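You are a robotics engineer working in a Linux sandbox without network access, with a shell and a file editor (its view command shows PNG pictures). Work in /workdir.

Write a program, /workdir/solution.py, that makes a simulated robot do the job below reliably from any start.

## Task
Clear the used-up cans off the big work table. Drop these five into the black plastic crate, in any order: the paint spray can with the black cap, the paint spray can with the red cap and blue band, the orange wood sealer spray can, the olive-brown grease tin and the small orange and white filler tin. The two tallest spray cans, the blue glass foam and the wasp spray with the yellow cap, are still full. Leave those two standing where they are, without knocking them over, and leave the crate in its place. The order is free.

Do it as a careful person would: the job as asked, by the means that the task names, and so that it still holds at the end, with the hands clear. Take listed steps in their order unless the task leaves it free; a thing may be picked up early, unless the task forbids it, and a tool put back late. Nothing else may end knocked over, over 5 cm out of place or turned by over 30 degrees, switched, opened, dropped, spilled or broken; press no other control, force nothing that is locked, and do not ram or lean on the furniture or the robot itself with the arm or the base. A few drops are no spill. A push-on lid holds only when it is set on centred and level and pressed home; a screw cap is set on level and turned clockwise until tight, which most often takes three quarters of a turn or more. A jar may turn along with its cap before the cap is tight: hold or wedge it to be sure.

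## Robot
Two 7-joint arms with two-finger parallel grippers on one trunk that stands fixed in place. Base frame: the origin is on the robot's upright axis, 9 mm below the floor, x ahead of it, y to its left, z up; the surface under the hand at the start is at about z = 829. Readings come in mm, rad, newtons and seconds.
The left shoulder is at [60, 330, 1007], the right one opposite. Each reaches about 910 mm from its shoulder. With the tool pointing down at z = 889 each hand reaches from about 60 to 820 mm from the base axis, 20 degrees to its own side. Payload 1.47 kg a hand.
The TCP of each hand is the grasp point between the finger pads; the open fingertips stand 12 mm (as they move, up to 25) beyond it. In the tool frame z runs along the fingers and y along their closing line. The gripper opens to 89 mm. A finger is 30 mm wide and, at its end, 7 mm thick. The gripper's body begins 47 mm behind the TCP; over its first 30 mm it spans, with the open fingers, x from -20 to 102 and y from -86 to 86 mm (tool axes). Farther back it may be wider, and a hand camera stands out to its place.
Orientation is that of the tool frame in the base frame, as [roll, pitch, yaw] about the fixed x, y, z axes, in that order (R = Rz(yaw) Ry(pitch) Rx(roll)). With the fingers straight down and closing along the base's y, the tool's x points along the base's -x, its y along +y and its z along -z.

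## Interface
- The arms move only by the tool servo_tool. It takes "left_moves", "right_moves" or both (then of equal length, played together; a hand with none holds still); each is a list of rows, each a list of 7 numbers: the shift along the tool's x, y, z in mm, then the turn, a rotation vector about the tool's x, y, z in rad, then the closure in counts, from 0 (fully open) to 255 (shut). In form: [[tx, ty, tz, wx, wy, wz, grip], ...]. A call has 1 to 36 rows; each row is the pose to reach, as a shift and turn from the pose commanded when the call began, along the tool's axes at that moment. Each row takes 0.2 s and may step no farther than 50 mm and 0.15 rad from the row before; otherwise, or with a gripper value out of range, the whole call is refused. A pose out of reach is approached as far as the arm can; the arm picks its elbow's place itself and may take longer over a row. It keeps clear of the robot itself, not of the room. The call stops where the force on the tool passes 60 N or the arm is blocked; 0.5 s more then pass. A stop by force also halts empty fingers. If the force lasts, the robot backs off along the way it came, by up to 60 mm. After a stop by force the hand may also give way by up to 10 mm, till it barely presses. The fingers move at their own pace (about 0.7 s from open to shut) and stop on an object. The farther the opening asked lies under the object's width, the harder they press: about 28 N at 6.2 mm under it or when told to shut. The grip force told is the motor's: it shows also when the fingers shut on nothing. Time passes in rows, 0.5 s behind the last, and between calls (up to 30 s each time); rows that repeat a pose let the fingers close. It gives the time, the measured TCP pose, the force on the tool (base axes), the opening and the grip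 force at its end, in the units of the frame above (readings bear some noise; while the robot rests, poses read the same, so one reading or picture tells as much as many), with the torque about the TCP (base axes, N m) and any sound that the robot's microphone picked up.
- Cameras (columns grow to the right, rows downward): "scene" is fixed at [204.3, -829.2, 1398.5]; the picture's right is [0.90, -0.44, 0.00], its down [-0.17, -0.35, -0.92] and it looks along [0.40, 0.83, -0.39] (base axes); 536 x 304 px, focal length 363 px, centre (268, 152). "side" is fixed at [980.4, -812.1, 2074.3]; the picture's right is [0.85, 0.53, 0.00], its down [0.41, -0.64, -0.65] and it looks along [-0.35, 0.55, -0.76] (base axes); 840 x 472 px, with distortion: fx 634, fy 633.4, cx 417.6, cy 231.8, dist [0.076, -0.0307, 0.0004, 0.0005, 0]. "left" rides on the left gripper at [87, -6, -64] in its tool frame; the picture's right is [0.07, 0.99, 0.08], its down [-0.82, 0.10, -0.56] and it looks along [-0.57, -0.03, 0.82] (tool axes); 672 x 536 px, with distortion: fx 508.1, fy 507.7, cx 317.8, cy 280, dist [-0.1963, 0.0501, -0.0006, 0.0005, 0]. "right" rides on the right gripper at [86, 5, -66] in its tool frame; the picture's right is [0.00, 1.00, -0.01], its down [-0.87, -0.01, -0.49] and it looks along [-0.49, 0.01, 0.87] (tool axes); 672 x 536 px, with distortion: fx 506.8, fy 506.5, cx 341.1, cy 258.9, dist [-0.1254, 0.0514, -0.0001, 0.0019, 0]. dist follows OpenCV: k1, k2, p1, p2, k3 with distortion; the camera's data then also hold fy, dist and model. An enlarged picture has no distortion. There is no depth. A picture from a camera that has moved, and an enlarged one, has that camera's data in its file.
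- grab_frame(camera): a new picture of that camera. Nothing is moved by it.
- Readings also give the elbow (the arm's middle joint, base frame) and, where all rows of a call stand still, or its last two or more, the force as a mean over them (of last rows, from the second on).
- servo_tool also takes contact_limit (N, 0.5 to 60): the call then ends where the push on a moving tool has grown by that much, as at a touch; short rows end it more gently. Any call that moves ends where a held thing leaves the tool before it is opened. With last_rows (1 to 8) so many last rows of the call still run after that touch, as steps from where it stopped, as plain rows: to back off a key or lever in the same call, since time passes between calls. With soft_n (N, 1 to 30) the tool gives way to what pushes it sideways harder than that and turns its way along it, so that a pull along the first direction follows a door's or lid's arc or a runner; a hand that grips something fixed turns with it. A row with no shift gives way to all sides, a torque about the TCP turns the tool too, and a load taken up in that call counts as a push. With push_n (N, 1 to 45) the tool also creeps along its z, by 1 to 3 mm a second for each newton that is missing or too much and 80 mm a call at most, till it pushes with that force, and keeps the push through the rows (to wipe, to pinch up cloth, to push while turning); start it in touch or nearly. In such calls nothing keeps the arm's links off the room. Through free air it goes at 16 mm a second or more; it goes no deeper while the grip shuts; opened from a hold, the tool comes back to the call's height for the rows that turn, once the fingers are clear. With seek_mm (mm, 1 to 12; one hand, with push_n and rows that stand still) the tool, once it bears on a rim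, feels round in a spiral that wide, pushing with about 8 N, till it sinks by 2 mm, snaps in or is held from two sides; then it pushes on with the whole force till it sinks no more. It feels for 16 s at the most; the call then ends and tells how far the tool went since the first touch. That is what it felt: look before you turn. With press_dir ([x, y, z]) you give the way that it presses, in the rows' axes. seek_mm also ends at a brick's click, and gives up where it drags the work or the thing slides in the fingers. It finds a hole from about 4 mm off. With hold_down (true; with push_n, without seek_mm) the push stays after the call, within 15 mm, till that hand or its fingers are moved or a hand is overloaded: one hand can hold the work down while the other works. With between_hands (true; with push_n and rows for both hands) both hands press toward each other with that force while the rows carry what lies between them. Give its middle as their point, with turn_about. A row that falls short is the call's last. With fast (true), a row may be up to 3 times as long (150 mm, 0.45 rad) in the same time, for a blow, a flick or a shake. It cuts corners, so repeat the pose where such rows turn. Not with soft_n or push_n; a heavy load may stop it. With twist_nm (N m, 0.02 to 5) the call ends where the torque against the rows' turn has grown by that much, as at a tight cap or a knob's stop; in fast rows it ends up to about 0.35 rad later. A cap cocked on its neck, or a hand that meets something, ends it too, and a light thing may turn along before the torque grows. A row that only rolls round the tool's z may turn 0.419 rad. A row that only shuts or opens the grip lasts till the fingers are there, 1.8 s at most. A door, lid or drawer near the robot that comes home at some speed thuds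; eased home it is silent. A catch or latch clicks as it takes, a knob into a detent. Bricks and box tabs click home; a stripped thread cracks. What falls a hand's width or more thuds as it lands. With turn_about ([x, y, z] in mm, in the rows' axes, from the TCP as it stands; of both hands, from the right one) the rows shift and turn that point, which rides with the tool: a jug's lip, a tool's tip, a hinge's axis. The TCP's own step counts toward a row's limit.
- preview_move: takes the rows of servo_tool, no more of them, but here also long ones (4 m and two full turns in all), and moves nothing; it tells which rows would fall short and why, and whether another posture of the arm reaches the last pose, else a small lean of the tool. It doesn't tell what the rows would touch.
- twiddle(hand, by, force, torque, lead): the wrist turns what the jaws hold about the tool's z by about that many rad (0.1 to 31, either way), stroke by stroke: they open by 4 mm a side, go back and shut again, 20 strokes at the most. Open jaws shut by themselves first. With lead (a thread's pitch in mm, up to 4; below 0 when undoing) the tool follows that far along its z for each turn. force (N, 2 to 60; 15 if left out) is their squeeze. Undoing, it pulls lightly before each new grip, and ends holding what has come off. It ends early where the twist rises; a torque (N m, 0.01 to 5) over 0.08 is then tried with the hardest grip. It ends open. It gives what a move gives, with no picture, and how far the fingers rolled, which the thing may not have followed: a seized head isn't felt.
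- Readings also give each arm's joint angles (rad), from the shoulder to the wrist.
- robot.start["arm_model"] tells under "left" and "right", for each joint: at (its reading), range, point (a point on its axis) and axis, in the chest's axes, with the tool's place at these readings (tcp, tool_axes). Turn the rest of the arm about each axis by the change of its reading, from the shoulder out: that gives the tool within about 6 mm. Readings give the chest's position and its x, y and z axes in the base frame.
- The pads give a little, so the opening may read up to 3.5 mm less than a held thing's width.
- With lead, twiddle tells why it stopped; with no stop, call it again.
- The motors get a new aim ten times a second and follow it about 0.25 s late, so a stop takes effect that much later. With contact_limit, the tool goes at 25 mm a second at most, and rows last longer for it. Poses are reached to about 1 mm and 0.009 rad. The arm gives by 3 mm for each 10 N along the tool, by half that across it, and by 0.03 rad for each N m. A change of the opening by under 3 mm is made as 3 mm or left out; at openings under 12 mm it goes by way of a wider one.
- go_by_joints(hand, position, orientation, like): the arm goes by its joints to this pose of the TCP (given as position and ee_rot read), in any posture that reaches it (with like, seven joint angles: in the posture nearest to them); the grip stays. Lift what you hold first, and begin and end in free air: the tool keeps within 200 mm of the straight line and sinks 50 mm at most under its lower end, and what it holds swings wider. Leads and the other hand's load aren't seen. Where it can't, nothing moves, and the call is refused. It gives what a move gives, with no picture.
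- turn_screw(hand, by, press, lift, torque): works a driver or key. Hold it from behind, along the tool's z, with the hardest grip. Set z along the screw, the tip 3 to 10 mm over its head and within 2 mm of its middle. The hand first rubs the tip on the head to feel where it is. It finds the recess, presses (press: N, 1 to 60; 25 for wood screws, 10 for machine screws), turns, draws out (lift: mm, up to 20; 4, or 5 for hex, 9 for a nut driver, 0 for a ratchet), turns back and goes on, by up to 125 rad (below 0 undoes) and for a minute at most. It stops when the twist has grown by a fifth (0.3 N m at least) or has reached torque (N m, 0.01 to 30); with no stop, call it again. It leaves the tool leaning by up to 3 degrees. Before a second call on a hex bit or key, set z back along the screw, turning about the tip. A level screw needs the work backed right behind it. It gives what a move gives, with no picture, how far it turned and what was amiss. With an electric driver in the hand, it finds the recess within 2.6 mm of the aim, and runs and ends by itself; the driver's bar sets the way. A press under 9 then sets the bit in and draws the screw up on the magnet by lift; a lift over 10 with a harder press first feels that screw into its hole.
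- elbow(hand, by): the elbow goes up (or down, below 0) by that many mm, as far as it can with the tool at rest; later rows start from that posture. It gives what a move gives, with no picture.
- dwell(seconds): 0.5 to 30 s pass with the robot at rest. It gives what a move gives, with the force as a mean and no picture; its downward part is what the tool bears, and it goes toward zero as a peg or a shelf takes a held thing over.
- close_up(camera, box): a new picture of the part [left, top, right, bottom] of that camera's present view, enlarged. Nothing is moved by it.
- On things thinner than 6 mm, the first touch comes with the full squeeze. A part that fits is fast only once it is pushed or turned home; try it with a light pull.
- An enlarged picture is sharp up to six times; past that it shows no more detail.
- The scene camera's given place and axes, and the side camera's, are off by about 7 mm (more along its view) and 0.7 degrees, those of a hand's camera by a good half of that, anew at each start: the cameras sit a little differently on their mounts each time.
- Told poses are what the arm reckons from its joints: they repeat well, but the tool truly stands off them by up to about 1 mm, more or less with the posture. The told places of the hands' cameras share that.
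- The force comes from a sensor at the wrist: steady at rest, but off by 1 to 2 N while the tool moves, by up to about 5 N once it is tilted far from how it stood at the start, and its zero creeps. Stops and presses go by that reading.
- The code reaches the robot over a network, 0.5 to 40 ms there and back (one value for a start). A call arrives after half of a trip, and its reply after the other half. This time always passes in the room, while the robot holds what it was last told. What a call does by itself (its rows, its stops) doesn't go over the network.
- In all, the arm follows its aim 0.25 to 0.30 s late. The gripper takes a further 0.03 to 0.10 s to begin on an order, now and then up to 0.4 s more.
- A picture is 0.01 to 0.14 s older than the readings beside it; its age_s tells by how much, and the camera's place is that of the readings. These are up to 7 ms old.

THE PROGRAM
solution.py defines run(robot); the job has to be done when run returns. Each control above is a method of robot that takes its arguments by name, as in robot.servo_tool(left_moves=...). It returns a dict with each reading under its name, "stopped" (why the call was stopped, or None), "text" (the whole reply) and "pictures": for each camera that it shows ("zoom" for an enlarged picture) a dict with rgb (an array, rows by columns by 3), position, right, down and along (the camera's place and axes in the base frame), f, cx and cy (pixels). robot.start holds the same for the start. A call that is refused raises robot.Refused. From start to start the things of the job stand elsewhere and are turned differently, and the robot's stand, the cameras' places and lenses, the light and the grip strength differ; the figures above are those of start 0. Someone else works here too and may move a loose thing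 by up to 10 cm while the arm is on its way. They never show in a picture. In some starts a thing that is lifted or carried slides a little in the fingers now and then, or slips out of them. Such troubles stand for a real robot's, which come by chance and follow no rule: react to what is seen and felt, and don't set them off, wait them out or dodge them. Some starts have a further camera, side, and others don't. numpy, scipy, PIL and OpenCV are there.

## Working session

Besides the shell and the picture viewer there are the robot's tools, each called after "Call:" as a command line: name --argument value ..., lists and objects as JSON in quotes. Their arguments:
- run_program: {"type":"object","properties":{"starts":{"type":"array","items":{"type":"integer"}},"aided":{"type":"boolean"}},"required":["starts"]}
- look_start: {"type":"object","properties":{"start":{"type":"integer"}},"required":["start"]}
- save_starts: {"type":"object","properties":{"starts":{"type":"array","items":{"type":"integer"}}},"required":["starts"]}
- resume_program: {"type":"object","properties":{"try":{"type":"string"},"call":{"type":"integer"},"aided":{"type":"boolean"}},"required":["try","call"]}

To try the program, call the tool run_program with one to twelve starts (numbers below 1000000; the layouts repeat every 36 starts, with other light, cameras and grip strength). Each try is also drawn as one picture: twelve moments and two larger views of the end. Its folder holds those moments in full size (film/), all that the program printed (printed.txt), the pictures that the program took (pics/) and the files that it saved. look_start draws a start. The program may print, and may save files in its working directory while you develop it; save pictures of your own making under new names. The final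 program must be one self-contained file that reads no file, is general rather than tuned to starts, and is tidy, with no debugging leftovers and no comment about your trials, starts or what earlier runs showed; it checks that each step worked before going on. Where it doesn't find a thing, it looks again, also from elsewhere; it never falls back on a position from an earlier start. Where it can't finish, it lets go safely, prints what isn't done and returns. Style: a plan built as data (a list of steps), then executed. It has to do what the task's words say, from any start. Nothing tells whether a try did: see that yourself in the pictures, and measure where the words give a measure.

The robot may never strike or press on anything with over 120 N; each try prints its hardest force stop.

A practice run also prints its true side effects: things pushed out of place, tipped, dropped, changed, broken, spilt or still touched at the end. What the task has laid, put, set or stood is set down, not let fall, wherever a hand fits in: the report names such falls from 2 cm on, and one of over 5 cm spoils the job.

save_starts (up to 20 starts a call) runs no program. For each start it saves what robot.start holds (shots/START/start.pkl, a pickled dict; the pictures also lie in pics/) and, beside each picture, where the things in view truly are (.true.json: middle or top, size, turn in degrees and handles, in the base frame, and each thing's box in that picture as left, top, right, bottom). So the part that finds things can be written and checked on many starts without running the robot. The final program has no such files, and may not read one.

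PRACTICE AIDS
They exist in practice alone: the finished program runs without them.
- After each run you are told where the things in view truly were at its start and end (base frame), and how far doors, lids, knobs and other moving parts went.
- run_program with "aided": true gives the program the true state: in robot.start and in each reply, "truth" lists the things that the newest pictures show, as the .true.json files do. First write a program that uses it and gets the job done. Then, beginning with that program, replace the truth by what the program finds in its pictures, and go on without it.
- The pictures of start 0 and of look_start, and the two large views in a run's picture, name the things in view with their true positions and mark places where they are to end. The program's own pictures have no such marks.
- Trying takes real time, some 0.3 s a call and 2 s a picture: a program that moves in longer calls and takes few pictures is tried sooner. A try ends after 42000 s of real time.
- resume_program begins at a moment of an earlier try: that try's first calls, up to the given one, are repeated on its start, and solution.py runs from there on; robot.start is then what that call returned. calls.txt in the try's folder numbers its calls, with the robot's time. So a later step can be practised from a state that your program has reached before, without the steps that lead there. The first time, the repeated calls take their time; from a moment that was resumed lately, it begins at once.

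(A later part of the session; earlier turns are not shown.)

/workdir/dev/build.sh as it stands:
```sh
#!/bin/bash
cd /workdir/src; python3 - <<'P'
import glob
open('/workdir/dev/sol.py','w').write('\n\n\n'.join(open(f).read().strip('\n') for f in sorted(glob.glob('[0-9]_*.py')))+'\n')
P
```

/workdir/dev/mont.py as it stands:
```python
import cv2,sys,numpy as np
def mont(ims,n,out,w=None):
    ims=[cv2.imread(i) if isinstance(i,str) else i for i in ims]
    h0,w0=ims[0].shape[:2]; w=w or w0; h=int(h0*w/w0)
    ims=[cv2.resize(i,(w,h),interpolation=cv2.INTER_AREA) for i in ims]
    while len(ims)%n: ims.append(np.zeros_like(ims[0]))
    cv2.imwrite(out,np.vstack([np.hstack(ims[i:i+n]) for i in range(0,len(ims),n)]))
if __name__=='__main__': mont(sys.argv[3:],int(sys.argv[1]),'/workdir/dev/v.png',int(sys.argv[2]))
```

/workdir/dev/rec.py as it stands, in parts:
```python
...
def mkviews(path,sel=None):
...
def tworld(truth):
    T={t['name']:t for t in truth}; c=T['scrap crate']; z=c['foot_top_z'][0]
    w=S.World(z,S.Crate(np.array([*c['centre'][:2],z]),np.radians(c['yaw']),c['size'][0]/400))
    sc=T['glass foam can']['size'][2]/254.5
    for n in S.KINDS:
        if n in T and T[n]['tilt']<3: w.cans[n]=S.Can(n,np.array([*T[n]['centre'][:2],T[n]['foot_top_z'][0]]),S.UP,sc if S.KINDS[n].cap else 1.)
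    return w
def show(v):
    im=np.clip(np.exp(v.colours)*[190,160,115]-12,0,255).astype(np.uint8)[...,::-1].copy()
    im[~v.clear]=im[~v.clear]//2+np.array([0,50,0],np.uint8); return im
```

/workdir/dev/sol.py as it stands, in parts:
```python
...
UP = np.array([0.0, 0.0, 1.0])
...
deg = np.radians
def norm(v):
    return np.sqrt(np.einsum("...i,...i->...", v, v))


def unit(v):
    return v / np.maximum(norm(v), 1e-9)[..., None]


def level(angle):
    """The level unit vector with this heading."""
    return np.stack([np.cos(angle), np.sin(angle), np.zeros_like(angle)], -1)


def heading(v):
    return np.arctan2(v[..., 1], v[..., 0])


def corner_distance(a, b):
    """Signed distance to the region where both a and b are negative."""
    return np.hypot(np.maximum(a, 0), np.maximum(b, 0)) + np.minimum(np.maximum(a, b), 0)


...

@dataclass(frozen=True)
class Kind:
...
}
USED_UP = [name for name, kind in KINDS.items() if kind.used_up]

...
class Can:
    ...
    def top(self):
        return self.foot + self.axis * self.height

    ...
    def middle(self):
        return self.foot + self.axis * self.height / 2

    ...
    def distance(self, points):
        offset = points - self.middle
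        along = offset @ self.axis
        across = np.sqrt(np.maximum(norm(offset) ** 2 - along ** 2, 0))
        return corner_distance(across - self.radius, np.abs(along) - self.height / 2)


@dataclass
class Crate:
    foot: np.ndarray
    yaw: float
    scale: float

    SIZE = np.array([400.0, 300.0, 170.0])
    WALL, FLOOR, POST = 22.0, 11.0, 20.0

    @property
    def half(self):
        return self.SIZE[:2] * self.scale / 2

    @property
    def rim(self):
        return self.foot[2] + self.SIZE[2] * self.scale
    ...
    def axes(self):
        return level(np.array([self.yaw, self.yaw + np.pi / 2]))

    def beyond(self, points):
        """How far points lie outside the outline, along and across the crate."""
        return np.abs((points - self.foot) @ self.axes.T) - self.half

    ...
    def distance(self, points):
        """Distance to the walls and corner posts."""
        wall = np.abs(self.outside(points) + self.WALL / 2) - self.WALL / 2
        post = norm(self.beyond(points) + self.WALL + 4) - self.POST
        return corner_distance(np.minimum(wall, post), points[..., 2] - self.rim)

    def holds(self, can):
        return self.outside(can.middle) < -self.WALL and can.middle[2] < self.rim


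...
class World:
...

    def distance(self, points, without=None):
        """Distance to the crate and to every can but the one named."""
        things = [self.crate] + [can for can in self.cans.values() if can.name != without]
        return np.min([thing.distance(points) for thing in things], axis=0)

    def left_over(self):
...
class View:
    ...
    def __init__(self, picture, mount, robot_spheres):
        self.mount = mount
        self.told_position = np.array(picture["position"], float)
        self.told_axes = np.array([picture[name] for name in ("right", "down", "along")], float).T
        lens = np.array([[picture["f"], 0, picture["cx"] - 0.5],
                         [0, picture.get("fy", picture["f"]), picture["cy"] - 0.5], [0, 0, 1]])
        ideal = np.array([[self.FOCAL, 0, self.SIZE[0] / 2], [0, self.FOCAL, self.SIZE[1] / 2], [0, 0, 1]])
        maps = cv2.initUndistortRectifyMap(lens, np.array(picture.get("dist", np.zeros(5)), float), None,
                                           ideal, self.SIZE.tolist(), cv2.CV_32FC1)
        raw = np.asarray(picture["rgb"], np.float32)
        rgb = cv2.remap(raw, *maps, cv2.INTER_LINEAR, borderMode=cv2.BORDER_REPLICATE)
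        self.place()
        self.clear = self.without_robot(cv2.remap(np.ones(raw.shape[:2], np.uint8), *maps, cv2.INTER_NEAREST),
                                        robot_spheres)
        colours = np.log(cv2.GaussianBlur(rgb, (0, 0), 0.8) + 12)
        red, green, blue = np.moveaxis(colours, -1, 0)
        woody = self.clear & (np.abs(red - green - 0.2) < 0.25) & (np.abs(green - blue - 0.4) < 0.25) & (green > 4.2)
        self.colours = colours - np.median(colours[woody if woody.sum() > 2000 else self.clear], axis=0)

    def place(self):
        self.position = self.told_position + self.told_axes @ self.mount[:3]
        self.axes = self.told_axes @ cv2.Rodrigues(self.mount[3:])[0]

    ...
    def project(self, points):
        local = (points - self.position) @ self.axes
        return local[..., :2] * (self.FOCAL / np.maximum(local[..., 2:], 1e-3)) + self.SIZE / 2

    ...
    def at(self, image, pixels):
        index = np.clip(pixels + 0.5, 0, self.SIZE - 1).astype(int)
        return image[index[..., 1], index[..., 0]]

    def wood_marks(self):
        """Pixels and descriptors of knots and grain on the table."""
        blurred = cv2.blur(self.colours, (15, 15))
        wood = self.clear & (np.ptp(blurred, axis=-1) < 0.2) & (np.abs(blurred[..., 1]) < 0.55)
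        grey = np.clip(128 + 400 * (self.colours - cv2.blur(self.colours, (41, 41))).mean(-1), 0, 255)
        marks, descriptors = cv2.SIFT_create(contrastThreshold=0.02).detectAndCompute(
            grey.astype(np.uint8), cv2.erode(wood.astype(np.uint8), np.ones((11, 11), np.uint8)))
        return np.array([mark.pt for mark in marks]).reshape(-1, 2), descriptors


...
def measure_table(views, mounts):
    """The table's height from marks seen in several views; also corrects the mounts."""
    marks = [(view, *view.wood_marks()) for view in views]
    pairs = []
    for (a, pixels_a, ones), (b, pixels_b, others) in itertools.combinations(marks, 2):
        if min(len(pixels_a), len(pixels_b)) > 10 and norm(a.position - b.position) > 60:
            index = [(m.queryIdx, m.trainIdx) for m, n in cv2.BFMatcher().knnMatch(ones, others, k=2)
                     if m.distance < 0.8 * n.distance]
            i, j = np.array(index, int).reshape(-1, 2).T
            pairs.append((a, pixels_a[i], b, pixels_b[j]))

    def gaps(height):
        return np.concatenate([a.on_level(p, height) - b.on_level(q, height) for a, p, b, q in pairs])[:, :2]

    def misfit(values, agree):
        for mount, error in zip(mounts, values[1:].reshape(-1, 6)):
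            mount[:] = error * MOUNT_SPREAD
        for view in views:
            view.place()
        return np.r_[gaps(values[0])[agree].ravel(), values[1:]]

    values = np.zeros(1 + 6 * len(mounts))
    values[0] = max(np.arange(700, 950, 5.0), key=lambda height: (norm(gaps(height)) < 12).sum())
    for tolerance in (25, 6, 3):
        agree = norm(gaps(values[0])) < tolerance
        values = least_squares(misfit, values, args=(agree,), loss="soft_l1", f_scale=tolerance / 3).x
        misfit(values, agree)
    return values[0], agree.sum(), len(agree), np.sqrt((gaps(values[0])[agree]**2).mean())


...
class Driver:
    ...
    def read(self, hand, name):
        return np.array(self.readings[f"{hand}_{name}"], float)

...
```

```bash
cd /workdir && python3 - <<'E'
p='/workdir/src/1_things.py'; s=open(p).read()
a=s.index('@dataclass(frozen=True)'); b=s.index('USED_UP =')
s=s[:a]+'''# Brightness, red over green and green over blue, as logarithms against the table's wood,
# and how much each of them varies.
WHITE = (0.05, -0.11, -0.24), (0.40, 0.09, 0.12)
CREAM = (0.00, -0.03, -0.16), (0.35, 0.12, 0.13)
BLACK = (-0.95, -0.06, -0.19), (0.45, 0.09, 0.14)
RED = (-0.50, 0.90, -0.28), (0.40, 0.33, 0.30)
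CORAL = (-0.40, 0.58, -0.02), (0.40, 0.22, 0.28)
ORANGE = (-0.50, 0.54, 0.22), (0.40, 0.22, 0.40)
PEACH = (-0.13, 0.10, -0.03), (0.28, 0.08, 0.15)
OLIVE = (-0.58, -0.01, 0.06), (0.30, 0.07, 0.12)
NAVY = (-0.50, -0.25, -0.55), (0.40, 0.22, 0.20)
BLUE = (-0.30, -0.75, -0.70), (0.40, 0.28, 0.22)
YELLOW = (0.00, -0.12, 0.52), (0.40, 0.09, 0.27)
GREEN = (-0.70, -0.12, 0.12), (0.35, 0.10, 0.18)
SHADED_WOOD = (-0.30, 0.00, 0.00), (0.35, 0.08, 0.12)


@dataclass(frozen=True)
class Kind:
    """Nominal shape and colours of a can; the true size is measured as a scale of it."""
    radius: float
    height: float
    cap: float
    top: tuple
    band: tuple
    label: tuple
    used_up: bool = True

    @property
    def stripes(self):
        """Rings of one colour round the can, as (from height, to height, colour)."""
        body = self.height - self.cap
        upper = (body + 1, self.height, self.top) if self.cap else (0.88 * body, 0.97 * body, self.band)
        return [(0.17 * body, 0.385 * body, self.band), (0.385 * body, 0.88 * body, self.label), upper]


KINDS = {
    "glass foam can": Kind(32.5, 271, 49, BLUE, NAVY, WHITE, used_up=False),
    "wasp spray can": Kind(32.5, 266, 49, YELLOW, GREEN, WHITE, used_up=False),
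    "wood sealer can": Kind(32.5, 205, 49, CORAL, ORANGE, PEACH),
    "red paint can": Kind(32.5, 210, 49, RED, NAVY, WHITE),
    "filler tin": Kind(31, 130, 0, WHITE, ORANGE, CREAM),
    "black paint can": Kind(32.5, 190, 49, BLACK, BLACK, WHITE),
    "grease tin": Kind(28, 150, 0, WHITE, BLACK, OLIVE),
}
'''+s[b:]
s=s.replace('''def corner_distance(a, b):''','''def grid(*axes):
    """Every combination of the given values, one to a row."""
    return np.stack(np.meshgrid(*axes, indexing="ij"), -1).reshape(-1, len(axes))


def corner_distance(a, b):''')
s=s.replace('''        return corner_distance(across - self.radius, np.abs(along) - self.height / 2)
''','''        return corner_distance(across - self.radius, np.abs(along) - self.height / 2)

    def ring(self, count):
        """Unit vectors all round the axis."""
        side = unit(np.cross(self.axis, np.eye(3)[np.argmin(np.abs(self.axis))]))
        return level(np.arange(count) * 2 * np.pi / count)[:, :2] @ [side, np.cross(self.axis, side)]

    def slices(self):
        """The can as convex pieces, each given by its corners."""
        rings = np.linspace(self.foot, self.top, 7)[:, None] + (self.radius + 2) * self.ring(14)
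        return list(np.concatenate([rings[:-1], rings[1:]], 1))
''')
s=s.replace('''    def holds(self, can):''','''    def slices(self):
        """The walls as convex pieces, each given by its corners."""
        signs = np.array([(1, 1), (1, -1), (-1, -1), (-1, 1), (1, 1)])
        corners = self.foot + (signs[:, None] * [self.half, self.half - self.WALL]) @ self.axes
        step = (self.rim - self.foot[2]) / 6 * UP
        return [np.concatenate([*corners[i:i + 2], *corners[i:i + 2] + step]) + k * step
                for i in range(4) for k in range(6)]

    def holds(self, can):''')
s=s.replace("WALL, FLOOR, POST = 22.0, 11.0, 20.0","WALL, FLOOR, POST = 14.0, 11.0, 18.0").replace("norm(self.beyond(points) + self.WALL + 4)","norm(self.beyond(points) + 25)")
s=s.replace('''    def distance(self, points, without=None):
        """Distance to the crate and to every can but the one named."""
        things = [self.crate] + [can for can in self.cans.values() if can.name != without]
        return np.min([thing.distance(points) for thing in things], axis=0)
''','''    def things(self, without=None):
        """The crate and every can but the one named."""
        return [self.crate] + [can for can in self.cans.values() if can.name != without]

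    def distance(self, points, without=None):
        return np.min([thing.distance(points) for thing in self.things(without)], axis=0)
''')
open(p,'w').write(s)

p='/workdir/src/3_a_views.py'; s=open(p).read()
a=s.index('        colours = np.log('); b=s.index('    def place(self)')
s=s[:a]+'''        red, green, blue = cv2.split(np.log(cv2.GaussianBlur(rgb, (0, 0), 0.8) + 12))
        colours = cv2.merge([(red + green + blue) / 3, red - green, green - blue])
        wood = self.clear & (green > 4.2) & (np.abs(colours[..., 1:] - (0.2, 0.4)) < 0.25).all(-1)
        self.colours = colours - np.median(colours[wood if wood.sum() > 2000 else self.clear], axis=0)

'''+s[b:]
s=s.replace('''        blurred = cv2.blur(self.colours, (15, 15))
        wood = self.clear & (np.ptp(blurred, axis=-1) < 0.2) & (np.abs(blurred[..., 1]) < 0.55)
        grey = np.clip(128 + 400 * (self.colours - cv2.blur(self.colours, (41, 41))).mean(-1), 0, 255)
''','''        wood = self.clear & (np.abs(cv2.blur(self.colours, (15, 15))) < (0.55, 0.1, 0.14)).all(-1)
        grey = np.clip(128 + 400 * (self.colours - cv2.blur(self.colours, (41, 41)))[..., 0], 0, 255)
''')
s=s.replace('''    def wood_marks(self):''','''    def cover(self, things):
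        """For each pixel, the height below which its ray is hidden."""
        cover = np.zeros(self.clear.shape, np.float32)
        for piece in sorted((p for thing in things for p in thing.slices()), key=lambda p: p[:, 2].max()):
            if ((piece - self.position) @ self.axes[:, 2]).min() > 10:
                outline = cv2.convexHull(self.project(piece).round().astype(np.int32))
                cv2.fillConvexPoly(cover, outline, float(piece[:, 2].max()))
        return np.where(self.clear, cover, np.inf)

    def wood_marks(self):''')
s=s.replace("    return values[0], agree.sum(), len(agree), np.sqrt((gaps(values[0])[agree]**2).mean())","    return values[0]")
open(p,'w').write(s)
p='/workdir/dev/rec.py'; s=open(p).read()
s=s.replace("np.exp(v.colours)","np.exp(v.colours@np.linalg.inv(np.array([[1/3,1/3,1/3],[1,-1,0],[0,1,-1]])).T)")
open(p,'w').write(s)
E
cat > src/3_b_find.py <<'E'
# ------------------------------------------------- finding things in pictures
#
# A model turns a batch of poses into probes. A patch is a point that should show
# a colour; an edge is a point and a direction in which that colour should begin.
# Each probe is weighted by how squarely the camera sees it.

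class CanModel:
    """Poses of a can: x and y of its middle, the height it rests at, tilt, heading, scale."""

    def __init__(self, name):
        self.name, self.kind = name, KINDS[name]
        self.extent = self.kind.height / 2

    def frame(self, poses):
        tilt, scale = poses[..., 3:4], poses[..., 5:]
        axis = np.sin(tilt) * level(poses[..., 4]) + np.cos(tilt) * UP
        rise = self.extent * np.abs(np.cos(tilt)) + self.kind.radius * np.abs(np.sin(tilt))
        return poses[..., :3] + scale * (rise * UP - self.extent * axis), axis, scale

    def thing(self, pose):
        foot, axis, _ = self.frame(pose)
        return Can(self.name, foot, axis, pose[5])

    @staticmethod
    def pose(can):
        tilt = np.arccos(np.clip(can.axis[2], -1, 1))
        rest = min(can.foot[2], can.top[2]) - can.radius * np.sin(tilt)
        return np.r_[can.middle[:2], rest, tilt, heading(can.axis), can.scale]

    def seen_from(self, poses, eye):
        """Foot, and scaled vectors along the can, toward the eye and sideways."""
        foot, axis, scale = self.frame(poses[:, None])
        side = unit(np.cross(axis, eye - foot))
        radius = scale * self.kind.radius
        return foot, scale * axis, radius * np.cross(side, axis), radius * side

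    def patches(self, poses, eye):
        foot, along, front, _ = self.seen_from(poses, eye)
        lows, highs, colours = zip(*self.kind.stripes)
        points = np.concatenate([foot + np.add(lows, highs)[:, None] / 2 * along + front,
                                 foot + self.kind.height * along], 1)
        normals = unit(np.concatenate([front, front, front, along], 1))
        return points, facing(normals, points, eye), [*colours, self.kind.top]

    def edges(self, poses, eye):
        foot, along, front, side = self.seen_from(poses, eye)
        axis, parts = unit(along), []
        limb = np.arccos(np.minimum(norm(front) / norm(np.cross(axis, eye - foot)), 1))

        def around(height, angles):
            spokes = np.cos(angles)[..., None] * front + np.sin(angles)[..., None] * side
            return foot + np.array(height)[..., None] * along + spokes, unit(spokes)

        points, spokes = around(self.kind.height, deg(np.arange(0, 360, 24)))
        parts.append((points, np.cross(axis, spokes), facing(axis, points, eye), self.kind.top))
        for low, high, colour in self.kind.stripes:
            points, spokes = around([low] * 3 + [high] * 3, deg([-45, 0, 45] * 2))
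            weights = facing(spokes, points, eye)
            parts.append((points, np.cross(axis, spokes) * np.repeat([1, -1], 3)[:, None], weights, colour))
            signs = np.array([1, 1, -1, -1])
            points, _ = around(low + (high - low) * np.array([0.25, 0.75] * 2), limb * signs)
            parts.append((points, axis * signs[:, None], weights[:, [1, 4, 1, 4]], colour))
        return joined(parts)


class CrateModel:
    """Poses of the crate: x, y and z of its foot, yaw, scale."""

    extent = 150.0
    PITCH, HOLE = np.array([42.3, 47.6]), 13.0

    @staticmethod
    def thing(pose):
        return Crate(pose[:3], pose[3], pose[4])

    @staticmethod
    def pose(crate):
        return np.r_[crate.foot, crate.yaw, crate.scale]

    @staticmethod
    def turned(poses, local):
        return local @ level(poses[:, 3:4] + [0, np.pi / 2])

    def placed(self, poses, local, height):
        return poses[:, None, :3] + poses[:, None, 4:] * (self.turned(poses, local) + height * UP)

    def on_floor(self, poses, local, eye):
        """Points of the floor, and whether the eye sees them over the walls."""
        offset = (eye - poses[:, :3]) / poses[:, 4:]
        eye_local = np.einsum("nij,nj->ni", self.turned(poses, np.eye(2)), offset)[:, None]
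        at_rim = local + (eye_local - local) * Crate.SIZE[2] / offset[:, None, 2:]
        return (self.placed(poses, local, Crate.FLOOR - 3),
                1.0 * (np.abs(at_rim) < Crate.SIZE[:2] / 2 - Crate.WALL).all(-1))

    def patches(self, poses, eye):
        holes, bars = grid([-1.5, -0.5, 0.5, 1.5], [-1, 1]), grid([-1, 0, 1], [-0.5, 0.5])
        return (*self.on_floor(poses, np.r_[holes, bars] * self.PITCH, eye),
                [SHADED_WOOD] * len(holes) + [BLACK] * len(bars))

    def edges(self, poses, eye):
        holes, parts = grid(np.arange(8) - 3.5, np.arange(5) - 2) * self.PITCH, []
        for outward in np.array([(1, 0), (0, 1), (-1, 0), (0, -1)]):
            tangent = np.array([[-outward[1], outward[0]]])
            tangents = self.turned(poses, tangent)
            points, seen = self.on_floor(poses, holes + self.HOLE * outward, eye)
            parts.append((points, tangents, 0.4 * seen, SHADED_WOOD))
            wall = (outward + np.linspace(-0.8, 0.8, 9)[:, None] * tangent) * (Crate.SIZE[:2] / 2 - 1)
            points = self.placed(poses, wall, Crate.SIZE[2] - 2)
            parts.append((points, tangents, np.ones(points.shape[:2]), BLACK))
        return joined(parts)


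def facing(normals, points, eye):
    return np.clip(2.5 * (normals * unit(eye - points)).sum(-1) - 0.5, 0, 1)


def joined(parts):
    points, tangents, weights, colours = zip(*parts)
    return (np.concatenate(points, 1),
            np.concatenate([np.broadcast_to(t, p.shape) for t, p in zip(tangents, points)], 1),
            np.concatenate(weights, 1),
            [colour for colour, w in zip(colours, weights) for _ in range(w.shape[1])])


def likeness(seen, colours):
    means, spreads = np.swapaxes(np.array(colours, np.float32), 0, 1)
    return 1 / (1 + (norm((seen - means) / spreads) / 1.8) ** 4)


class Search:
    """Scores the poses of one thing against pictures in which other things may hide it."""

    def __init__(self, model, views, others):
        self.model, self.others = model, others
        self.views = [(view, view.cover(others)) for view in views]

    def tally(self, poses, probe):
        """For each pose, the weight of the probes that fit and of all that are in sight."""
        fitting, in_sight = np.zeros((2, len(poses)))
        for view, cover in self.views:
            local = (poses[:, :3] + 60 * UP - view.position) @ view.axes
            near = np.flatnonzero((np.abs(local[:, :2]) < local[:, 2:] * view.SIZE / 2 / view.FOCAL
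                                   + self.model.extent).all(-1))
            for first in range(0, len(near), 2000):
                batch = near[first:first + 2000]
                points, weights, fits = probe(view, poses[batch])
                weights = weights * (points[..., 2] > view.at(cover, view.project(points)))
                fitting[batch] += (weights * fits).sum(-1)
                in_sight[batch] += weights.sum(-1)
        return fitting, in_sight

    def by_patches(self, poses):
        def probe(view, batch):
            points, weights, colours = self.model.patches(batch, view.position)
            return points, weights, likeness(view.at(view.colours, view.project(points)), colours)

        fitting, in_sight = self.tally(poses, probe)
        return (fitting - 0.5 * in_sight) / np.sqrt(in_sight + 2)

    def by_edges(self, poses, slack):
        """The share of the edges that fit within `slack` mm, and how many are in sight."""
        def probe(view, batch):
            points, tangents, weights, colours = self.model.edges(batch, view.position)
            rays = view.position - points
            inward = unit(np.cross(rays, tangents)) * np.maximum(slack, 1.8 * norm(rays) / view.FOCAL)[..., None]
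            inner, outer = (view.at(view.colours, view.project(p)) for p in (points + inward, points - inward))
            contrast = norm((inner - outer) / np.float32([0.2, 0.12, 0.12])) ** 2
            return points, weights, likeness(inner, colours) * (1 - 0.7 / (1 + contrast))

        fitting, in_sight = self.tally(poses, probe)
        return fitting / (in_sight + 1e-6), in_sight

    def merit(self, poses, slack):
        share, in_sight = self.by_edges(poses, slack)
        return (share - 0.25) * in_sight / (in_sight + 20)

    def climb(self, poses, steps, slacks):
        """Each pose moved to where it fits best, in steps that shrink with the slack."""
        random = np.random.default_rng(0)
        for slack in slacks:
            trials = poses[:, None] + np.r_[[0 * steps], random.normal(size=(39, len(steps))) * steps * slack / 2]
            merits = self.merit(trials.reshape(-1, len(steps)), slack).reshape(len(poses), -1)
            poses = np.take_along_axis(trials, np.argsort(-merits)[:, :3, None], 1).mean(1)
        return poses

    def refine(self, pose, steps):
        return self.climb(pose[None], steps, (3, 2, 2, 1.5, 1.5, 1, 1))[0]

    def best(self, poses, steps):
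        """The pose that fits best, out of a wide choice of rough ones."""
        poses = poses[np.argsort(-self.by_patches(poses))[:1500]]
        poses, seeds = poses[np.argsort(-self.merit(poses, 7))], []
        while len(poses) and len(seeds) < 6:
            seeds.append(poses[0])
            poses = poses[(np.abs(poses - poses[0]) > 25 * steps).any(-1)]
        seeds = self.climb(np.array(seeds), steps, (7, 7, 5, 5, 4, 3))
        return self.refine(seeds[np.argmax(self.merit(seeds, 2.5))], steps)
E
dev/build.sh; cd dev; cat > p4.py <<'E'
import os; os.environ['OMP_NUM_THREADS']='1'
from rec import *; import time,sys
from sol import *
np.set_printoptions(precision=2,suppress=True,linewidth=150)
for s in sys.argv[1:]:
    V,m=mkviews(f'../runs/009_start{s}/rec.pkl',lambda r:r['tag']=='survey'); z=S.measure_table(V,list(m.values()))
    T=tworld(V[0].rec['truth']); w=World(z); t=time.time()
    se=Search(CrateModel(),V,[]); p=se.best(grid(np.arange(600,1050,12.),np.arange(-400,400,12.),[z],deg(np.arange(0,180,7.5)),[.98]),np.array([1,1,0,.006,.005]))
    w.crate=se.model.thing(p); print(s,'crate',p-se.model.pose(T.crate),np.ravel(se.by_edges(p[None],2)),round(time.time()-t,1))
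    for n in KINDS:
        t=time.time(); se=Search(CanModel(n),V,w.things()); c=grid(np.arange(150,1050,10.),np.arange(-850,850,10.),[z],[0],[0],[.94,1.04])
        p=se.best(c,np.array([1,1,0,0,0,.005])); w.cans[n]=se.model.thing(p); t=time.time()-t
        far=norm(c[:,:2]-p[:2])>50; se2=Search(CanModel(n),V,w.things()); p2=se2.best(c[far],np.array([1,1,0,0,0,.005]))
        print('  ',n[:8],(p-se.model.pose(T.cans[n]))[[0,1,5]]*[1,1,100],np.ravel(se.by_edges(p[None],2)),round(t,1),'second',p2[:2].round(),np.ravel(se2.by_edges(p2[None],2)))
E
python3 p4.py 0 3 4 > o1.txt & python3 p4.py 5 6 7 > o2.txt; wait; cat o1.txt o2.txt
```

```text
0 crate [-3.81 -0.06 -0.37  3.14 -0.  ] [  0.7 358.2] 2.5
   glass fo [-0.11 -0.34 -0.6 ] [  0.72 121.96] 0.5 second [168. 274.] [0.42 8.59]
   wasp spr [1.31 1.06 0.17] [  0.8  134.33] 0.5 second [741. 801.] [ 0.45 24.97]
   wood sea [ 0.11 -0.25 -0.97] [  0.76 120.85] 0.5 second [505. 166.] [ 0.28 71.63]
   red pain [ 1.08 -0.21 -0.81] [  0.77 106.24] 0.5 second [512. 211.] [ 0.46 71.77]
   filler t [ 0.08 -1.19  0.92] [  0.73 111.28] 0.5 second [1019.  108.] [ 0.5 18.7]
   black pa [-0.86 -0.75 -0.88] [  0.75 119.92] 0.5 second [ 765. -127.] [ 0.49 96.9 ]
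   grease t [-0.58 -0.92 -0.13] [  0.77 114.25] 0.5 second [468. -41.] [ 0.57 60.  ]
3 crate [ 2.24 -0.28 -0.26 -0.01  0.  ] [  0.7 412.8] 2.2
   glass fo [-0.15 -0.01 -0.45] [ 0.74 92.06] 0.5 second [165. 277.] [0.4  8.21]
   wasp spr [ 0.16 -0.23 -0.57] [ 0.74 98.38] 0.5 second [1026.  586.] [0.48 3.6 ]
   wood sea [ 0.13 -0.15 -0.11] [  0.74 114.94] 0.5 second [1044. -561.] [0. 0.]
   red pain [ 0.64  1.5  -0.61] [ 0.89 47.34] 0.5 second [587. -90.] [ 0.58 62.94]
   filler t [0.05 0.46 1.54] [ 0.72 87.73] 0.5 second [347. 122.] [ 0.35 24.23]
   black pa [-0.28  0.36 -0.51] [  0.77 110.1 ] 0.6 second [ 885. -329.] [  0.5  123.12]
   grease t [ 0.24  1.07 -0.18] [  0.72 128.25] 0.5 second [ 360. -235.] [ 0.53 49.22]
4 crate [-3.14  0.71 -0.04  3.14  0.01] [  0.67 353.4 ] 2.4
   glass fo [-0.87  0.5  -0.32] [  0.83 125.59] 0.5 second [687. 748.] [ 0.3  23.57]
   wasp spr [-0.24  0.92 -0.39] [ 0.75 98.39] 0.5 second [909. 823.] [0.37 7.36]
   wood sea [-1.17  1.16 -0.63] [ 0.76 98.55] 0.5 second [ 397. -502.] [ 0.71 44.29]
   red pain [-0.51  0.3  -1.07] [ 0.82 45.25] 0.5 second [329. 796.] [ 0.3  20.67]
   filler t [0.06 0.66 2.28] [ 0.79 63.53] 0.6 second [ 334. -407.] [ 0.36 28.4 ]
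   black pa [-0.21  0.78 -0.82] [  0.75 119.09] 0.7 second [ 715. -347.] [ 0.55 70.73]
   grease t [ 0.38  1.29 -0.21] [  0.75 154.  ] 0.6 second [ 377. -359.] [ 0.58 44.8 ]
5 crate [-3.23 -0.11 -0.35  3.14  0.  ] [  0.68 479.8 ] 2.8
   glass fo [-0.45 -0.06 -0.51] [  0.76 119.4 ] 0.5 second [158. 456.] [0.29 7.62]
   wasp spr [-0.24  0.15 -0.02] [  0.83 108.93] 0.6 second [746. 749.] [ 0.28 55.26]
   wood sea [-0.19 -0.35  0.17] [  0.76 118.19] 0.6 second [ 492. -261.] [  0.6  145.64]
   red pain [-0.63  0.34 -0.88] [  0.75 146.12] 0.5 second [ 146. -447.] [0.3  5.68]
   filler t [ 0.04 -0.26 -0.82] [  0.74 136.74] 0.5 second [456. 241.] [ 0.36 91.21]
   black pa [-0.29 -0.48 -0.56] [ 0.68 92.18] 0.6 second [691.  62.] [  0.5  103.79]
   grease t [-0.3   1.09 -0.27] [ 0.74 96.98] 0.5 second [ 597. -315.] [ 0.52 98.96]
6 crate [ 1.68 -0.59 -0.49  0.    0.  ] [  0.7 542.2] 2.6
   glass fo [-1.17 -0.76 -0.19] [ 0.72 75.97] 0.5 second [ 184. -312.] [ 0.43 13.58]
   wasp spr [ 0.1  -0.88  0.02] [  0.79 125.02] 0.5 second [1044. -550.] [ 0.32 48.26]
   wood sea [-0.06 -0.58  0.03] [  0.78 126.73] 0.5 second [ 287. -379.] [ 0.3 64.9]
   red pain [ 0.73 -1.26 -0.55] [ 0.81 62.62] 0.4 second [ 163. -285.] [ 0.42 17.52]
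   filler t [-0.76 -0.67 -2.46] [ 0.71 85.55] 0.4 second [ 463. -248.] [ 0.6  14.72]
   black pa [ 506.81 -490.32   -8.29] [  0.48 163.94] 0.6 second [ 888. -160.] [  0.49 138.84]
   grease t [-0.08 -0.41 -0.71] [ 0.79 80.62] 0.5 second [375. 366.] [  0.44 108.46]
7 crate [ 0.01  1.82 -0.27  0.01 -0.  ] [  0.68 386.  ] 2.5
   glass fo [-1.46  0.59 -0.83] [  0.79 138.9 ] 0.5 second [893. 757.] [ 0.33 16.39]
   wasp spr [-1.11  1.06 -0.78] [  0.73 138.53] 0.5 second [1010. -674.] [ 0.38 11.74]
   wood sea [-1.57  1.49 -0.42] [  0.77 114.57] 0.6 second [1040.  810.] [0. 0.]
   red pain [-1.29  1.09 -1.63] [ 0.88 56.17] 0.5 second [153. 294.] [0.61 4.31]
   filler t [-2.12  1.42  1.06] [  0.67 137.28] 0.6 second [598. 105.] [ 0.51 25.64]
   black pa [-1.8   1.47 -0.37] [  0.75 123.95] 0.6 second [1022. -155.] [ 0.56 70.49]
   grease t [-1.9  -0.34  0.11] [  0.69 123.18] 0.5 second [552. -82.] [ 0.57 80.  ]
```

```bash
cd /workdir && python3 - <<'E'
p='/workdir/src/3_b_find.py'; s=open(p).read()
a=s.index('    def tally('); b=s.index('    def climb(')
s=s[:a]+'''    def tally(self, poses, probe):
        """For each pose, how well the probes fit (0 to 1) and what share of them is in sight.

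        Each probe is averaged over the pictures that show it. The mean over the probes is
        geometric, so that one part that fits can't make up for another that doesn't.
        """
        count = probe(self.views[0][0], poses[:1])[1].shape[1]
        fitting, in_sight = np.zeros((2, len(poses), count), np.float32)
        for view, cover in self.views:
            local = (poses[:, :3] + 60 * UP - view.position) @ view.axes
            near = np.flatnonzero((np.abs(local[:, :2]) < local[:, 2:] * view.SIZE / 2 / view.FOCAL
                                   + self.model.extent).all(-1))
            for first in range(0, len(near), 2000):
                batch = near[first:first + 2000]
                points, weights, fits = probe(view, poses[batch])
                weights = weights * (points[..., 2] > view.at(cover, view.project(points)))
                fitting[batch] += weights * fits
                in_sight[batch] += weights
        trust = in_sight / (in_sight + 0.5)
        logs = np.log(0.06 + 0.94 * fitting / (in_sight + 1e-6))
        return np.exp((trust * logs).sum(-1) / (trust.sum(-1) + 1e-6)), trust.mean(-1)

    def by_patches(self, poses):
        def probe(view, batch):
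            points, weights, colours = self.model.patches(batch, view.position)
            return points, weights, likeness(view.at(view.colours, view.project(points)), colours)

        return self.tally(poses, probe)

    def by_edges(self, poses, slack):
        """The tally for edges that may be off by `slack` mm."""
        def probe(view, batch):
            points, tangents, weights, colours = self.model.edges(batch, view.position)
            rays = view.position - points
            inward = unit(np.cross(rays, tangents)) * np.maximum(slack, 1.8 * norm(rays) / view.FOCAL)[..., None]
            inner, outer = (view.at(view.colours, view.project(p)) for p in (points + inward, points - inward))
            contrast = norm((inner - outer) / np.float32([0.2, 0.12, 0.12])) ** 2
            return points, weights, likeness(inner, colours) * (1 - 0.8 / (1 + contrast))

        return self.tally(poses, probe)

'''+s[b:]
s=s.replace("self.merit(trials.reshape(-1, len(steps)), slack)","merit(*self.by_edges(trials.reshape(-1, len(steps)), slack))")
s=s.replace("-self.by_patches(poses))","-merit(*self.by_patches(poses)))").replace("self.merit(poses, 7)","merit(*self.by_edges(poses, 7))").replace("self.merit(seeds, 2.5)","merit(*self.by_edges(seeds, 2.5))")
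s=s.replace('''class Search:''','''def merit(fit, in_sight):
    return (fit - 0.2) * in_sight / (in_sight + 0.25)


class Search:''')
open(p,'w').write(s)
E
dev/build.sh; cd dev; sed -i "s/round(t,1),'second',p2\[:2\].round(),/'|',/" p4.py
python3 p4.py 0 3 4 > o1.txt & python3 p4.py 5 6 7 > o2.txt; wait; cat o1.txt o2.txt
```

```text
0 crate [-4.28 -0.61 -0.37  3.14 -0.01] [0.7  0.71] 2.5
   glass fo [ 0.31 -0.09 -0.57] [0.69 0.83] | [0.38 0.17]
   wasp spr [1.28 0.73 0.09] [0.8  0.84] | [0.39 0.27]
   wood sea [ 0.29 -0.48 -0.91] [0.71 0.79] | [0.36 0.78]
   red pain [ 1.05 -0.3  -0.56] [0.78 0.78] | [0.49 0.35]
   filler t [ 0.3  -1.19 -0.53] [0.64 0.8 ] | [0.49 0.14]
   black pa [-0.98 -0.91 -0.63] [0.75 0.76] | [0.43 0.87]
   grease t [-0.75 -0.29 -1.3 ] [0.74 0.79] | [0.44 0.51]
3 crate [ 2.24 -0.01 -0.26 -0.01  0.  ] [0.71 0.77] 2.4
   glass fo [-0.26  0.15 -0.38] [0.72 0.78] | [0.32 0.18]
   wasp spr [-0.11  0.25 -0.52] [0.73 0.76] | [0.26 0.29]
   wood sea [ 0.37 -0.28 -0.64] [0.73 0.82] | [0.23 0.78]
   red pain [ 0.67  1.38 -0.61] [0.83 0.59] | [0.39 0.12]
   filler t [ 0.67  0.22 -1.76] [0.62 0.72] | [0.47 0.14]
   black pa [-0.32  0.32 -0.48] [0.75 0.8 ] | [0.44 0.77]
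   grease t [ 0.53  1.02 -0.44] [0.68 0.82] | [0.34 0.75]
4 crate [-4.01  1.1  -0.04  3.15  0.01] [0.66 0.72] 2.5
   glass fo [-0.87  0.59 -0.09] [0.81 0.83] | [0.28 0.27]
   wasp spr [-0.18  1.   -0.36] [0.62 0.78] | [0.27 0.22]
   wood sea [-1.03  1.06 -0.68] [0.74 0.79] | [0.5  0.52]
   red pain [-0.83 -0.2  -1.61] [0.75 0.52] | [0.29 0.25]
   filler t [-0.66  0.54 -1.47] [0.63 0.61] | [0.52 0.07]
   black pa [-0.42  0.56 -0.72] [0.73 0.81] | [0.51 0.47]
   grease t [0.31 1.49 0.17] [0.71 0.84] | [0.31 0.87]
5 crate [-4.1  -0.27 -0.35  3.14  0.  ] [0.69 0.79] 2.6
   glass fo [-0.72  0.18 -0.6 ] [0.74 0.82] | [0.23 0.31]
   wasp spr [-0.2  -0.   -0.19] [0.78 0.79] | [0.26 0.39]
   wood sea [ 0.14  0.12 -0.23] [0.69 0.79] | [0.41 0.84]
   red pain [-0.65  0.4  -1.01] [0.71 0.84] | [0.24 0.34]
   filler t [ 0.28 -0.25 -1.47] [0.63 0.78] | [0.29 0.74]
   black pa [-0.71 -0.46 -0.92] [0.65 0.74] | [0.42 0.52]
   grease t [-1.03 -0.43  0.19] [0.69 0.71] | [0.38 0.73]
6 crate [ 2.01 -0.75 -0.49  0.    0.  ] [0.71 0.82] 3.0
   glass fo [-1.33 -0.79 -0.32] [0.65 0.75] | [0.33 0.3 ]
   wasp spr [ 0.2  -0.84  0.08] [0.77 0.83] | [0.29 0.27]
   wood sea [-0.12 -0.42 -0.27] [0.75 0.82] | [0.28 0.75]
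   red pain [ 0.82 -1.16 -0.46] [0.81 0.66] | [0.34 0.3 ]
   filler t [ 0.43 -0.39 -1.61] [0.64 0.77] | [0.31 0.8 ]
   black pa [ 0.18 -0.44  0.07] [0.69 0.78] | [0.41 0.86]
   grease t [-0.15 -0.34 -1.58] [0.72 0.75] | [0.33 0.8 ]
7 crate [ 0.44  0.95 -0.27  0.01 -0.  ] [0.69 0.74] 2.7
   glass fo [-1.16  0.58 -0.87] [0.75 0.84] | [0.37 0.18]
   wasp spr [-1.09  0.91 -0.63] [0.72 0.84] | [0.39 0.15]
   wood sea [-1.59  0.79 -0.96] [0.74 0.81] | [0.36 0.66]
   red pain [-1.02  1.3  -1.26] [0.85 0.65] | [0.5 0.1]
   filler t [-2.2   2.37 -0.72] [0.54 0.82] | [0.4  0.14]
   black pa [-1.6   1.34 -0.6 ] [0.72 0.81] | [0.43 0.88]
   grease t [-1.    0.86 -0.91] [0.6  0.81] | [0.36 0.74]
```

```bash
cd /workdir/dev; cat > p5.py <<'E'
import os; os.environ['OMP_NUM_THREADS']='1'
from rec import *; import time,sys
from sol import *
np.set_printoptions(precision=2,suppress=True,linewidth=200)
A={n:[] for n in KINDS}
for s in (0,3,4,5,6,7):
    V,m=mkviews(f'../runs/009_start{s}/rec.pkl',lambda r:r['tag']=='survey'); z=S.measure_table(V,list(m.values()))
    T=tworld(V[0].rec['truth'])
    for n in KINDS:
        se=Search(CanModel(n),V,T.things(n)); p=se.refine(se.model.pose(T.cans[n]),np.array([1,1,0,0,0,.005]))
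        for view,cover in se.views:
            points,tangents,weights,colours=se.model.edges(p[None],view.position); rays=view.position-points
            inward = unit(np.cross(rays, tangents)) * np.maximum(2, 1.8 * norm(rays) / view.FOCAL)[..., None]
            inner, outer = (view.at(view.colours, view.project(p)) for p in (points + inward, points - inward))
            contrast = norm((inner - outer) / np.float32([0.2, 0.12, 0.12])) ** 2
            weights = weights * (points[..., 2] > view.at(cover, view.project(points)))
            A[n].append(np.c_[weights[0],likeness(inner,colours)[0],(1-.8/(1+contrast))[0],inner[0]])
G={'lid':range(15)}
for i,z in enumerate(('band','label','up')): G[z+'_lo']=range(15+10*i,18+10*i); G[z+'_hi']=range(18+10*i,21+10*i); G[z+'_s']=range(21+10*i,25+10*i)
for n in KINDS:
    a=np.array(A[n]); print(n,end=': ')
    for g,i in G.items():
        b=a[:,i].reshape(-1,6); m=(b[:,:1]*b[:,1:]).sum(0)/b[:,0].sum(); print(g,f'{m[0]:.2f}/{m[1]:.2f}',m[2:] if m[0]<.7 else '',end=' ')
    print()
E
python3 p5.py
```

```text
glass foam can: lid 0.90/0.94  band_lo 0.82/0.93  band_hi 0.83/0.92  band_s 0.54/0.86 [-0.12 -0.12 -0.31] label_lo 0.81/0.92  label_hi 0.69/0.96 [ 0.11 -0.18 -0.34] label_s 0.85/0.84  up_lo 0.88/0.95  up_hi 0.92/0.86  up_s 0.80/0.98  
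wasp spray can: lid 0.90/0.90  band_lo 0.92/0.96  band_hi 0.90/0.96  band_s 0.43/0.76 [-0.14 -0.05 -0.05] label_lo 0.91/0.96  label_hi 0.92/0.97  label_s 0.85/0.74  up_lo 0.90/0.96  up_hi 0.89/0.88  up_s 0.90/0.93  
wood sealer can: lid 0.86/0.92  band_lo 0.94/0.92  band_hi 0.93/0.92  band_s 0.44/0.66 [-0.16  0.17  0.02] label_lo 0.84/0.92  label_hi 0.90/0.95  label_s 0.88/0.69  up_lo 0.90/0.92  up_hi 0.89/0.88  up_s 0.88/0.95  
red paint can: lid 0.89/0.95  band_lo 0.93/0.94  band_hi 0.90/0.95  band_s 0.46/0.82 [-0.16 -0.08 -0.27] label_lo 0.96/0.95  label_hi 0.94/0.96  label_s 0.86/0.75  up_lo 0.88/0.98  up_hi 0.84/0.91  up_s 0.82/0.98  
filler tin: lid 0.86/0.90  band_lo 0.93/0.97  band_hi 0.86/0.98  band_s 0.40/0.79 [-0.18  0.15 -0.06] label_lo 0.82/0.98  label_hi 0.93/0.98  label_s 0.79/0.76  up_lo 0.95/0.98  up_hi 0.88/0.97  up_s 0.13/0.85 [ 0.05 -0.05 -0.21] 
black paint can: lid 0.80/0.89  band_lo 0.88/0.94  band_hi 0.83/0.95  band_s 0.41/0.77 [-0.13 -0.03 -0.15] label_lo 0.97/0.95  label_hi 0.95/0.96  label_s 0.79/0.79  up_lo 0.96/0.93  up_hi 0.93/0.85  up_s 0.83/0.93  
grease tin: lid 0.87/0.93  band_lo 0.72/0.89  band_hi 0.79/0.91  band_s 0.50/0.86 [-0.7   0.01  0.01] label_lo 0.89/0.91  label_hi 0.89/0.92  label_s 0.84/0.86  up_lo 0.78/0.92  up_hi 0.83/0.97  up_s 0.41/0.89 [-0.06 -0.09 -0.21] 
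```

```bash
cd /workdir && python3 - <<'E'
p='/workdir/src/3_b_find.py'; s=open(p).read()
a=s.index('            signs = np.array([1, 1, -1, -1])'); b=s.index('        return joined(parts)')
s=s[:a]+'''            if high - low > 45 and low > 40:
                signs = np.array([1, 1, -1, -1])
                points, _ = around(low + (high - low) * np.array([0.3, 0.6] * 2), limb * signs)
                parts.append((points, axis * signs[:, None], weights[:, [1, 4, 1, 4]], colour))
'''+s[b:]
open(p,'w').write(s)
E
dev/build.sh; cd dev; cat > p6.py <<'E'
import os; os.environ['OMP_NUM_THREADS']='1'
from rec import *; import time,sys
from sol import *
from mont import mont
np.set_printoptions(precision=2,suppress=True,linewidth=200)
def draw(v,things):
    im=show(v)
    for t in things:
        for p in ([np.concatenate(t.slices())] if isinstance(t,Can) else t.slices()[5::6]): cv2.polylines(im,[cv2.convexHull(np.clip(v.project(p),-9999,9999).astype(np.int32))],True,(0,255,0),1)
    return im
if __name__=='__main__':
  out=[]
  for s,n,idx in ((3,'filler tin',[18,22,26]),(4,'wood sealer can',[26,29]),(5,'filler tin',[-1,-2,-5]),(5,'grease tin',[-1,-2,-5])):
    V,m=mkviews(f'../runs/009_start{s}/rec.pkl'); z=S.measure_table(V[:12],list(m.values())); [v.place() for v in V]
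    VV=[V[i] for i in idx]; T=tworld(VV[0].rec['truth']); t=time.time()
    se=Search(CanModel(n),VV,T.things(n)); c=grid(np.arange(150,1050,14.),np.arange(-850,850,14.),[z],[np.pi/2],deg(np.arange(0,360,15)),[1.])
    p=se.best(c,np.array([1,1,.5,.005,.015,.003])); print(s,n,p,np.ravel(se.by_edges(p[None],2)),time.time()-t,[(x['centre'],x['tilt']) for x in VV[0].rec['truth'] if x['name']==n])
    out+=[draw(v,[se.model.thing(p),T.crate]) for v in VV[:2]]
    p=se.best(c[norm(c[:,:2]-p[:2])>70],np.array([1,1,.5,.005,.015,.003])); print('   second',p,np.ravel(se.by_edges(p[None],2)))
  mont(out,4,'v.png',480)
E
python3 p6.py; python3 p4.py 4 7
```

```text
3 filler tin [473.8  -64.11 815.93   1.57   4.14   0.99] [0.63 0.59] 0.5906825065612793 [([412.0, -155.0, 848.0], 90)]
   second [ 412.2  -155.97  816.14    1.56    0.96    1.  ] [0.62 0.7 ]
4 wood sealer can [ 513.98 -120.96  824.06    1.61    0.92    0.98] [0.79 0.53] 0.45894503593444824 [([510.0, -127.0, 859.0], 90)]
   second [ 626.61 -114.    829.86    1.58    2.41    1.03] [0.38 0.63]
5 filler tin [887.02 -84.55 819.69   1.61   5.98   0.99] [0.89 0.49] 0.5805914402008057 [([886.0, -87.0, 857.0], 90)]
   second [ 986.9  -127.79  818.26    1.52    2.76    1.01] [0.64 0.51]
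5 grease tin [ 881.39 -171.75  810.21    1.53    2.89    1.01] [0.5  0.42] 0.6561083793640137 [([804.0, 29.0, 901.0], 0)]
   second [ 980.03 -189.1   816.48    1.56    2.19    1.  ] [0.47 0.43]
4 crate [-4.01  1.1  -0.04  3.15  0.01] [0.66 0.72] 2.8
   glass fo [-0.8   0.51 -0.28] [0.84 0.83] | [0.32 0.18]
   wasp spr [-0.3   0.7  -0.05] [0.66 0.78] | [0.27 0.19]
   wood sea [-0.67  1.03 -0.57] [0.78 0.78] | [0.58 0.51]
   red pain [-0.61  0.1  -1.26] [0.83 0.51] | [0.3  0.19]
   filler t [-0.04  0.37  2.19] [0.83 0.64] | [0.54 0.08]
   black pa [-0.84  0.65 -0.83] [0.79 0.81] | [0.5 0.5]
   grease t [-0.16  1.11  0.6 ] [0.81 0.84] | [0.53 0.36]
7 crate [ 0.44  0.95 -0.27  0.01 -0.  ] [0.69 0.74] 2.5
   glass fo [-1.09  0.67 -0.82] [0.79 0.84] | [0.32 0.16]
   wasp spr [-1.04  0.99 -0.45] [0.8  0.84] | [0.3  0.22]
   wood sea [-1.88  0.8  -0.57] [0.8  0.81] | [0.4  0.65]
   red pain [-0.85  0.67 -1.38] [0.9  0.65] | [0.38 0.21]
   filler t [-1.94  1.52  0.26] [0.7  0.81] | [0.77 0.16]
   black pa [-1.78  1.44 -0.9 ] [0.79 0.82] | [0.53 0.42]
   grease t [-1.81 -0.06  0.11] [0.69 0.8 ] | [0.41 0.66]
```

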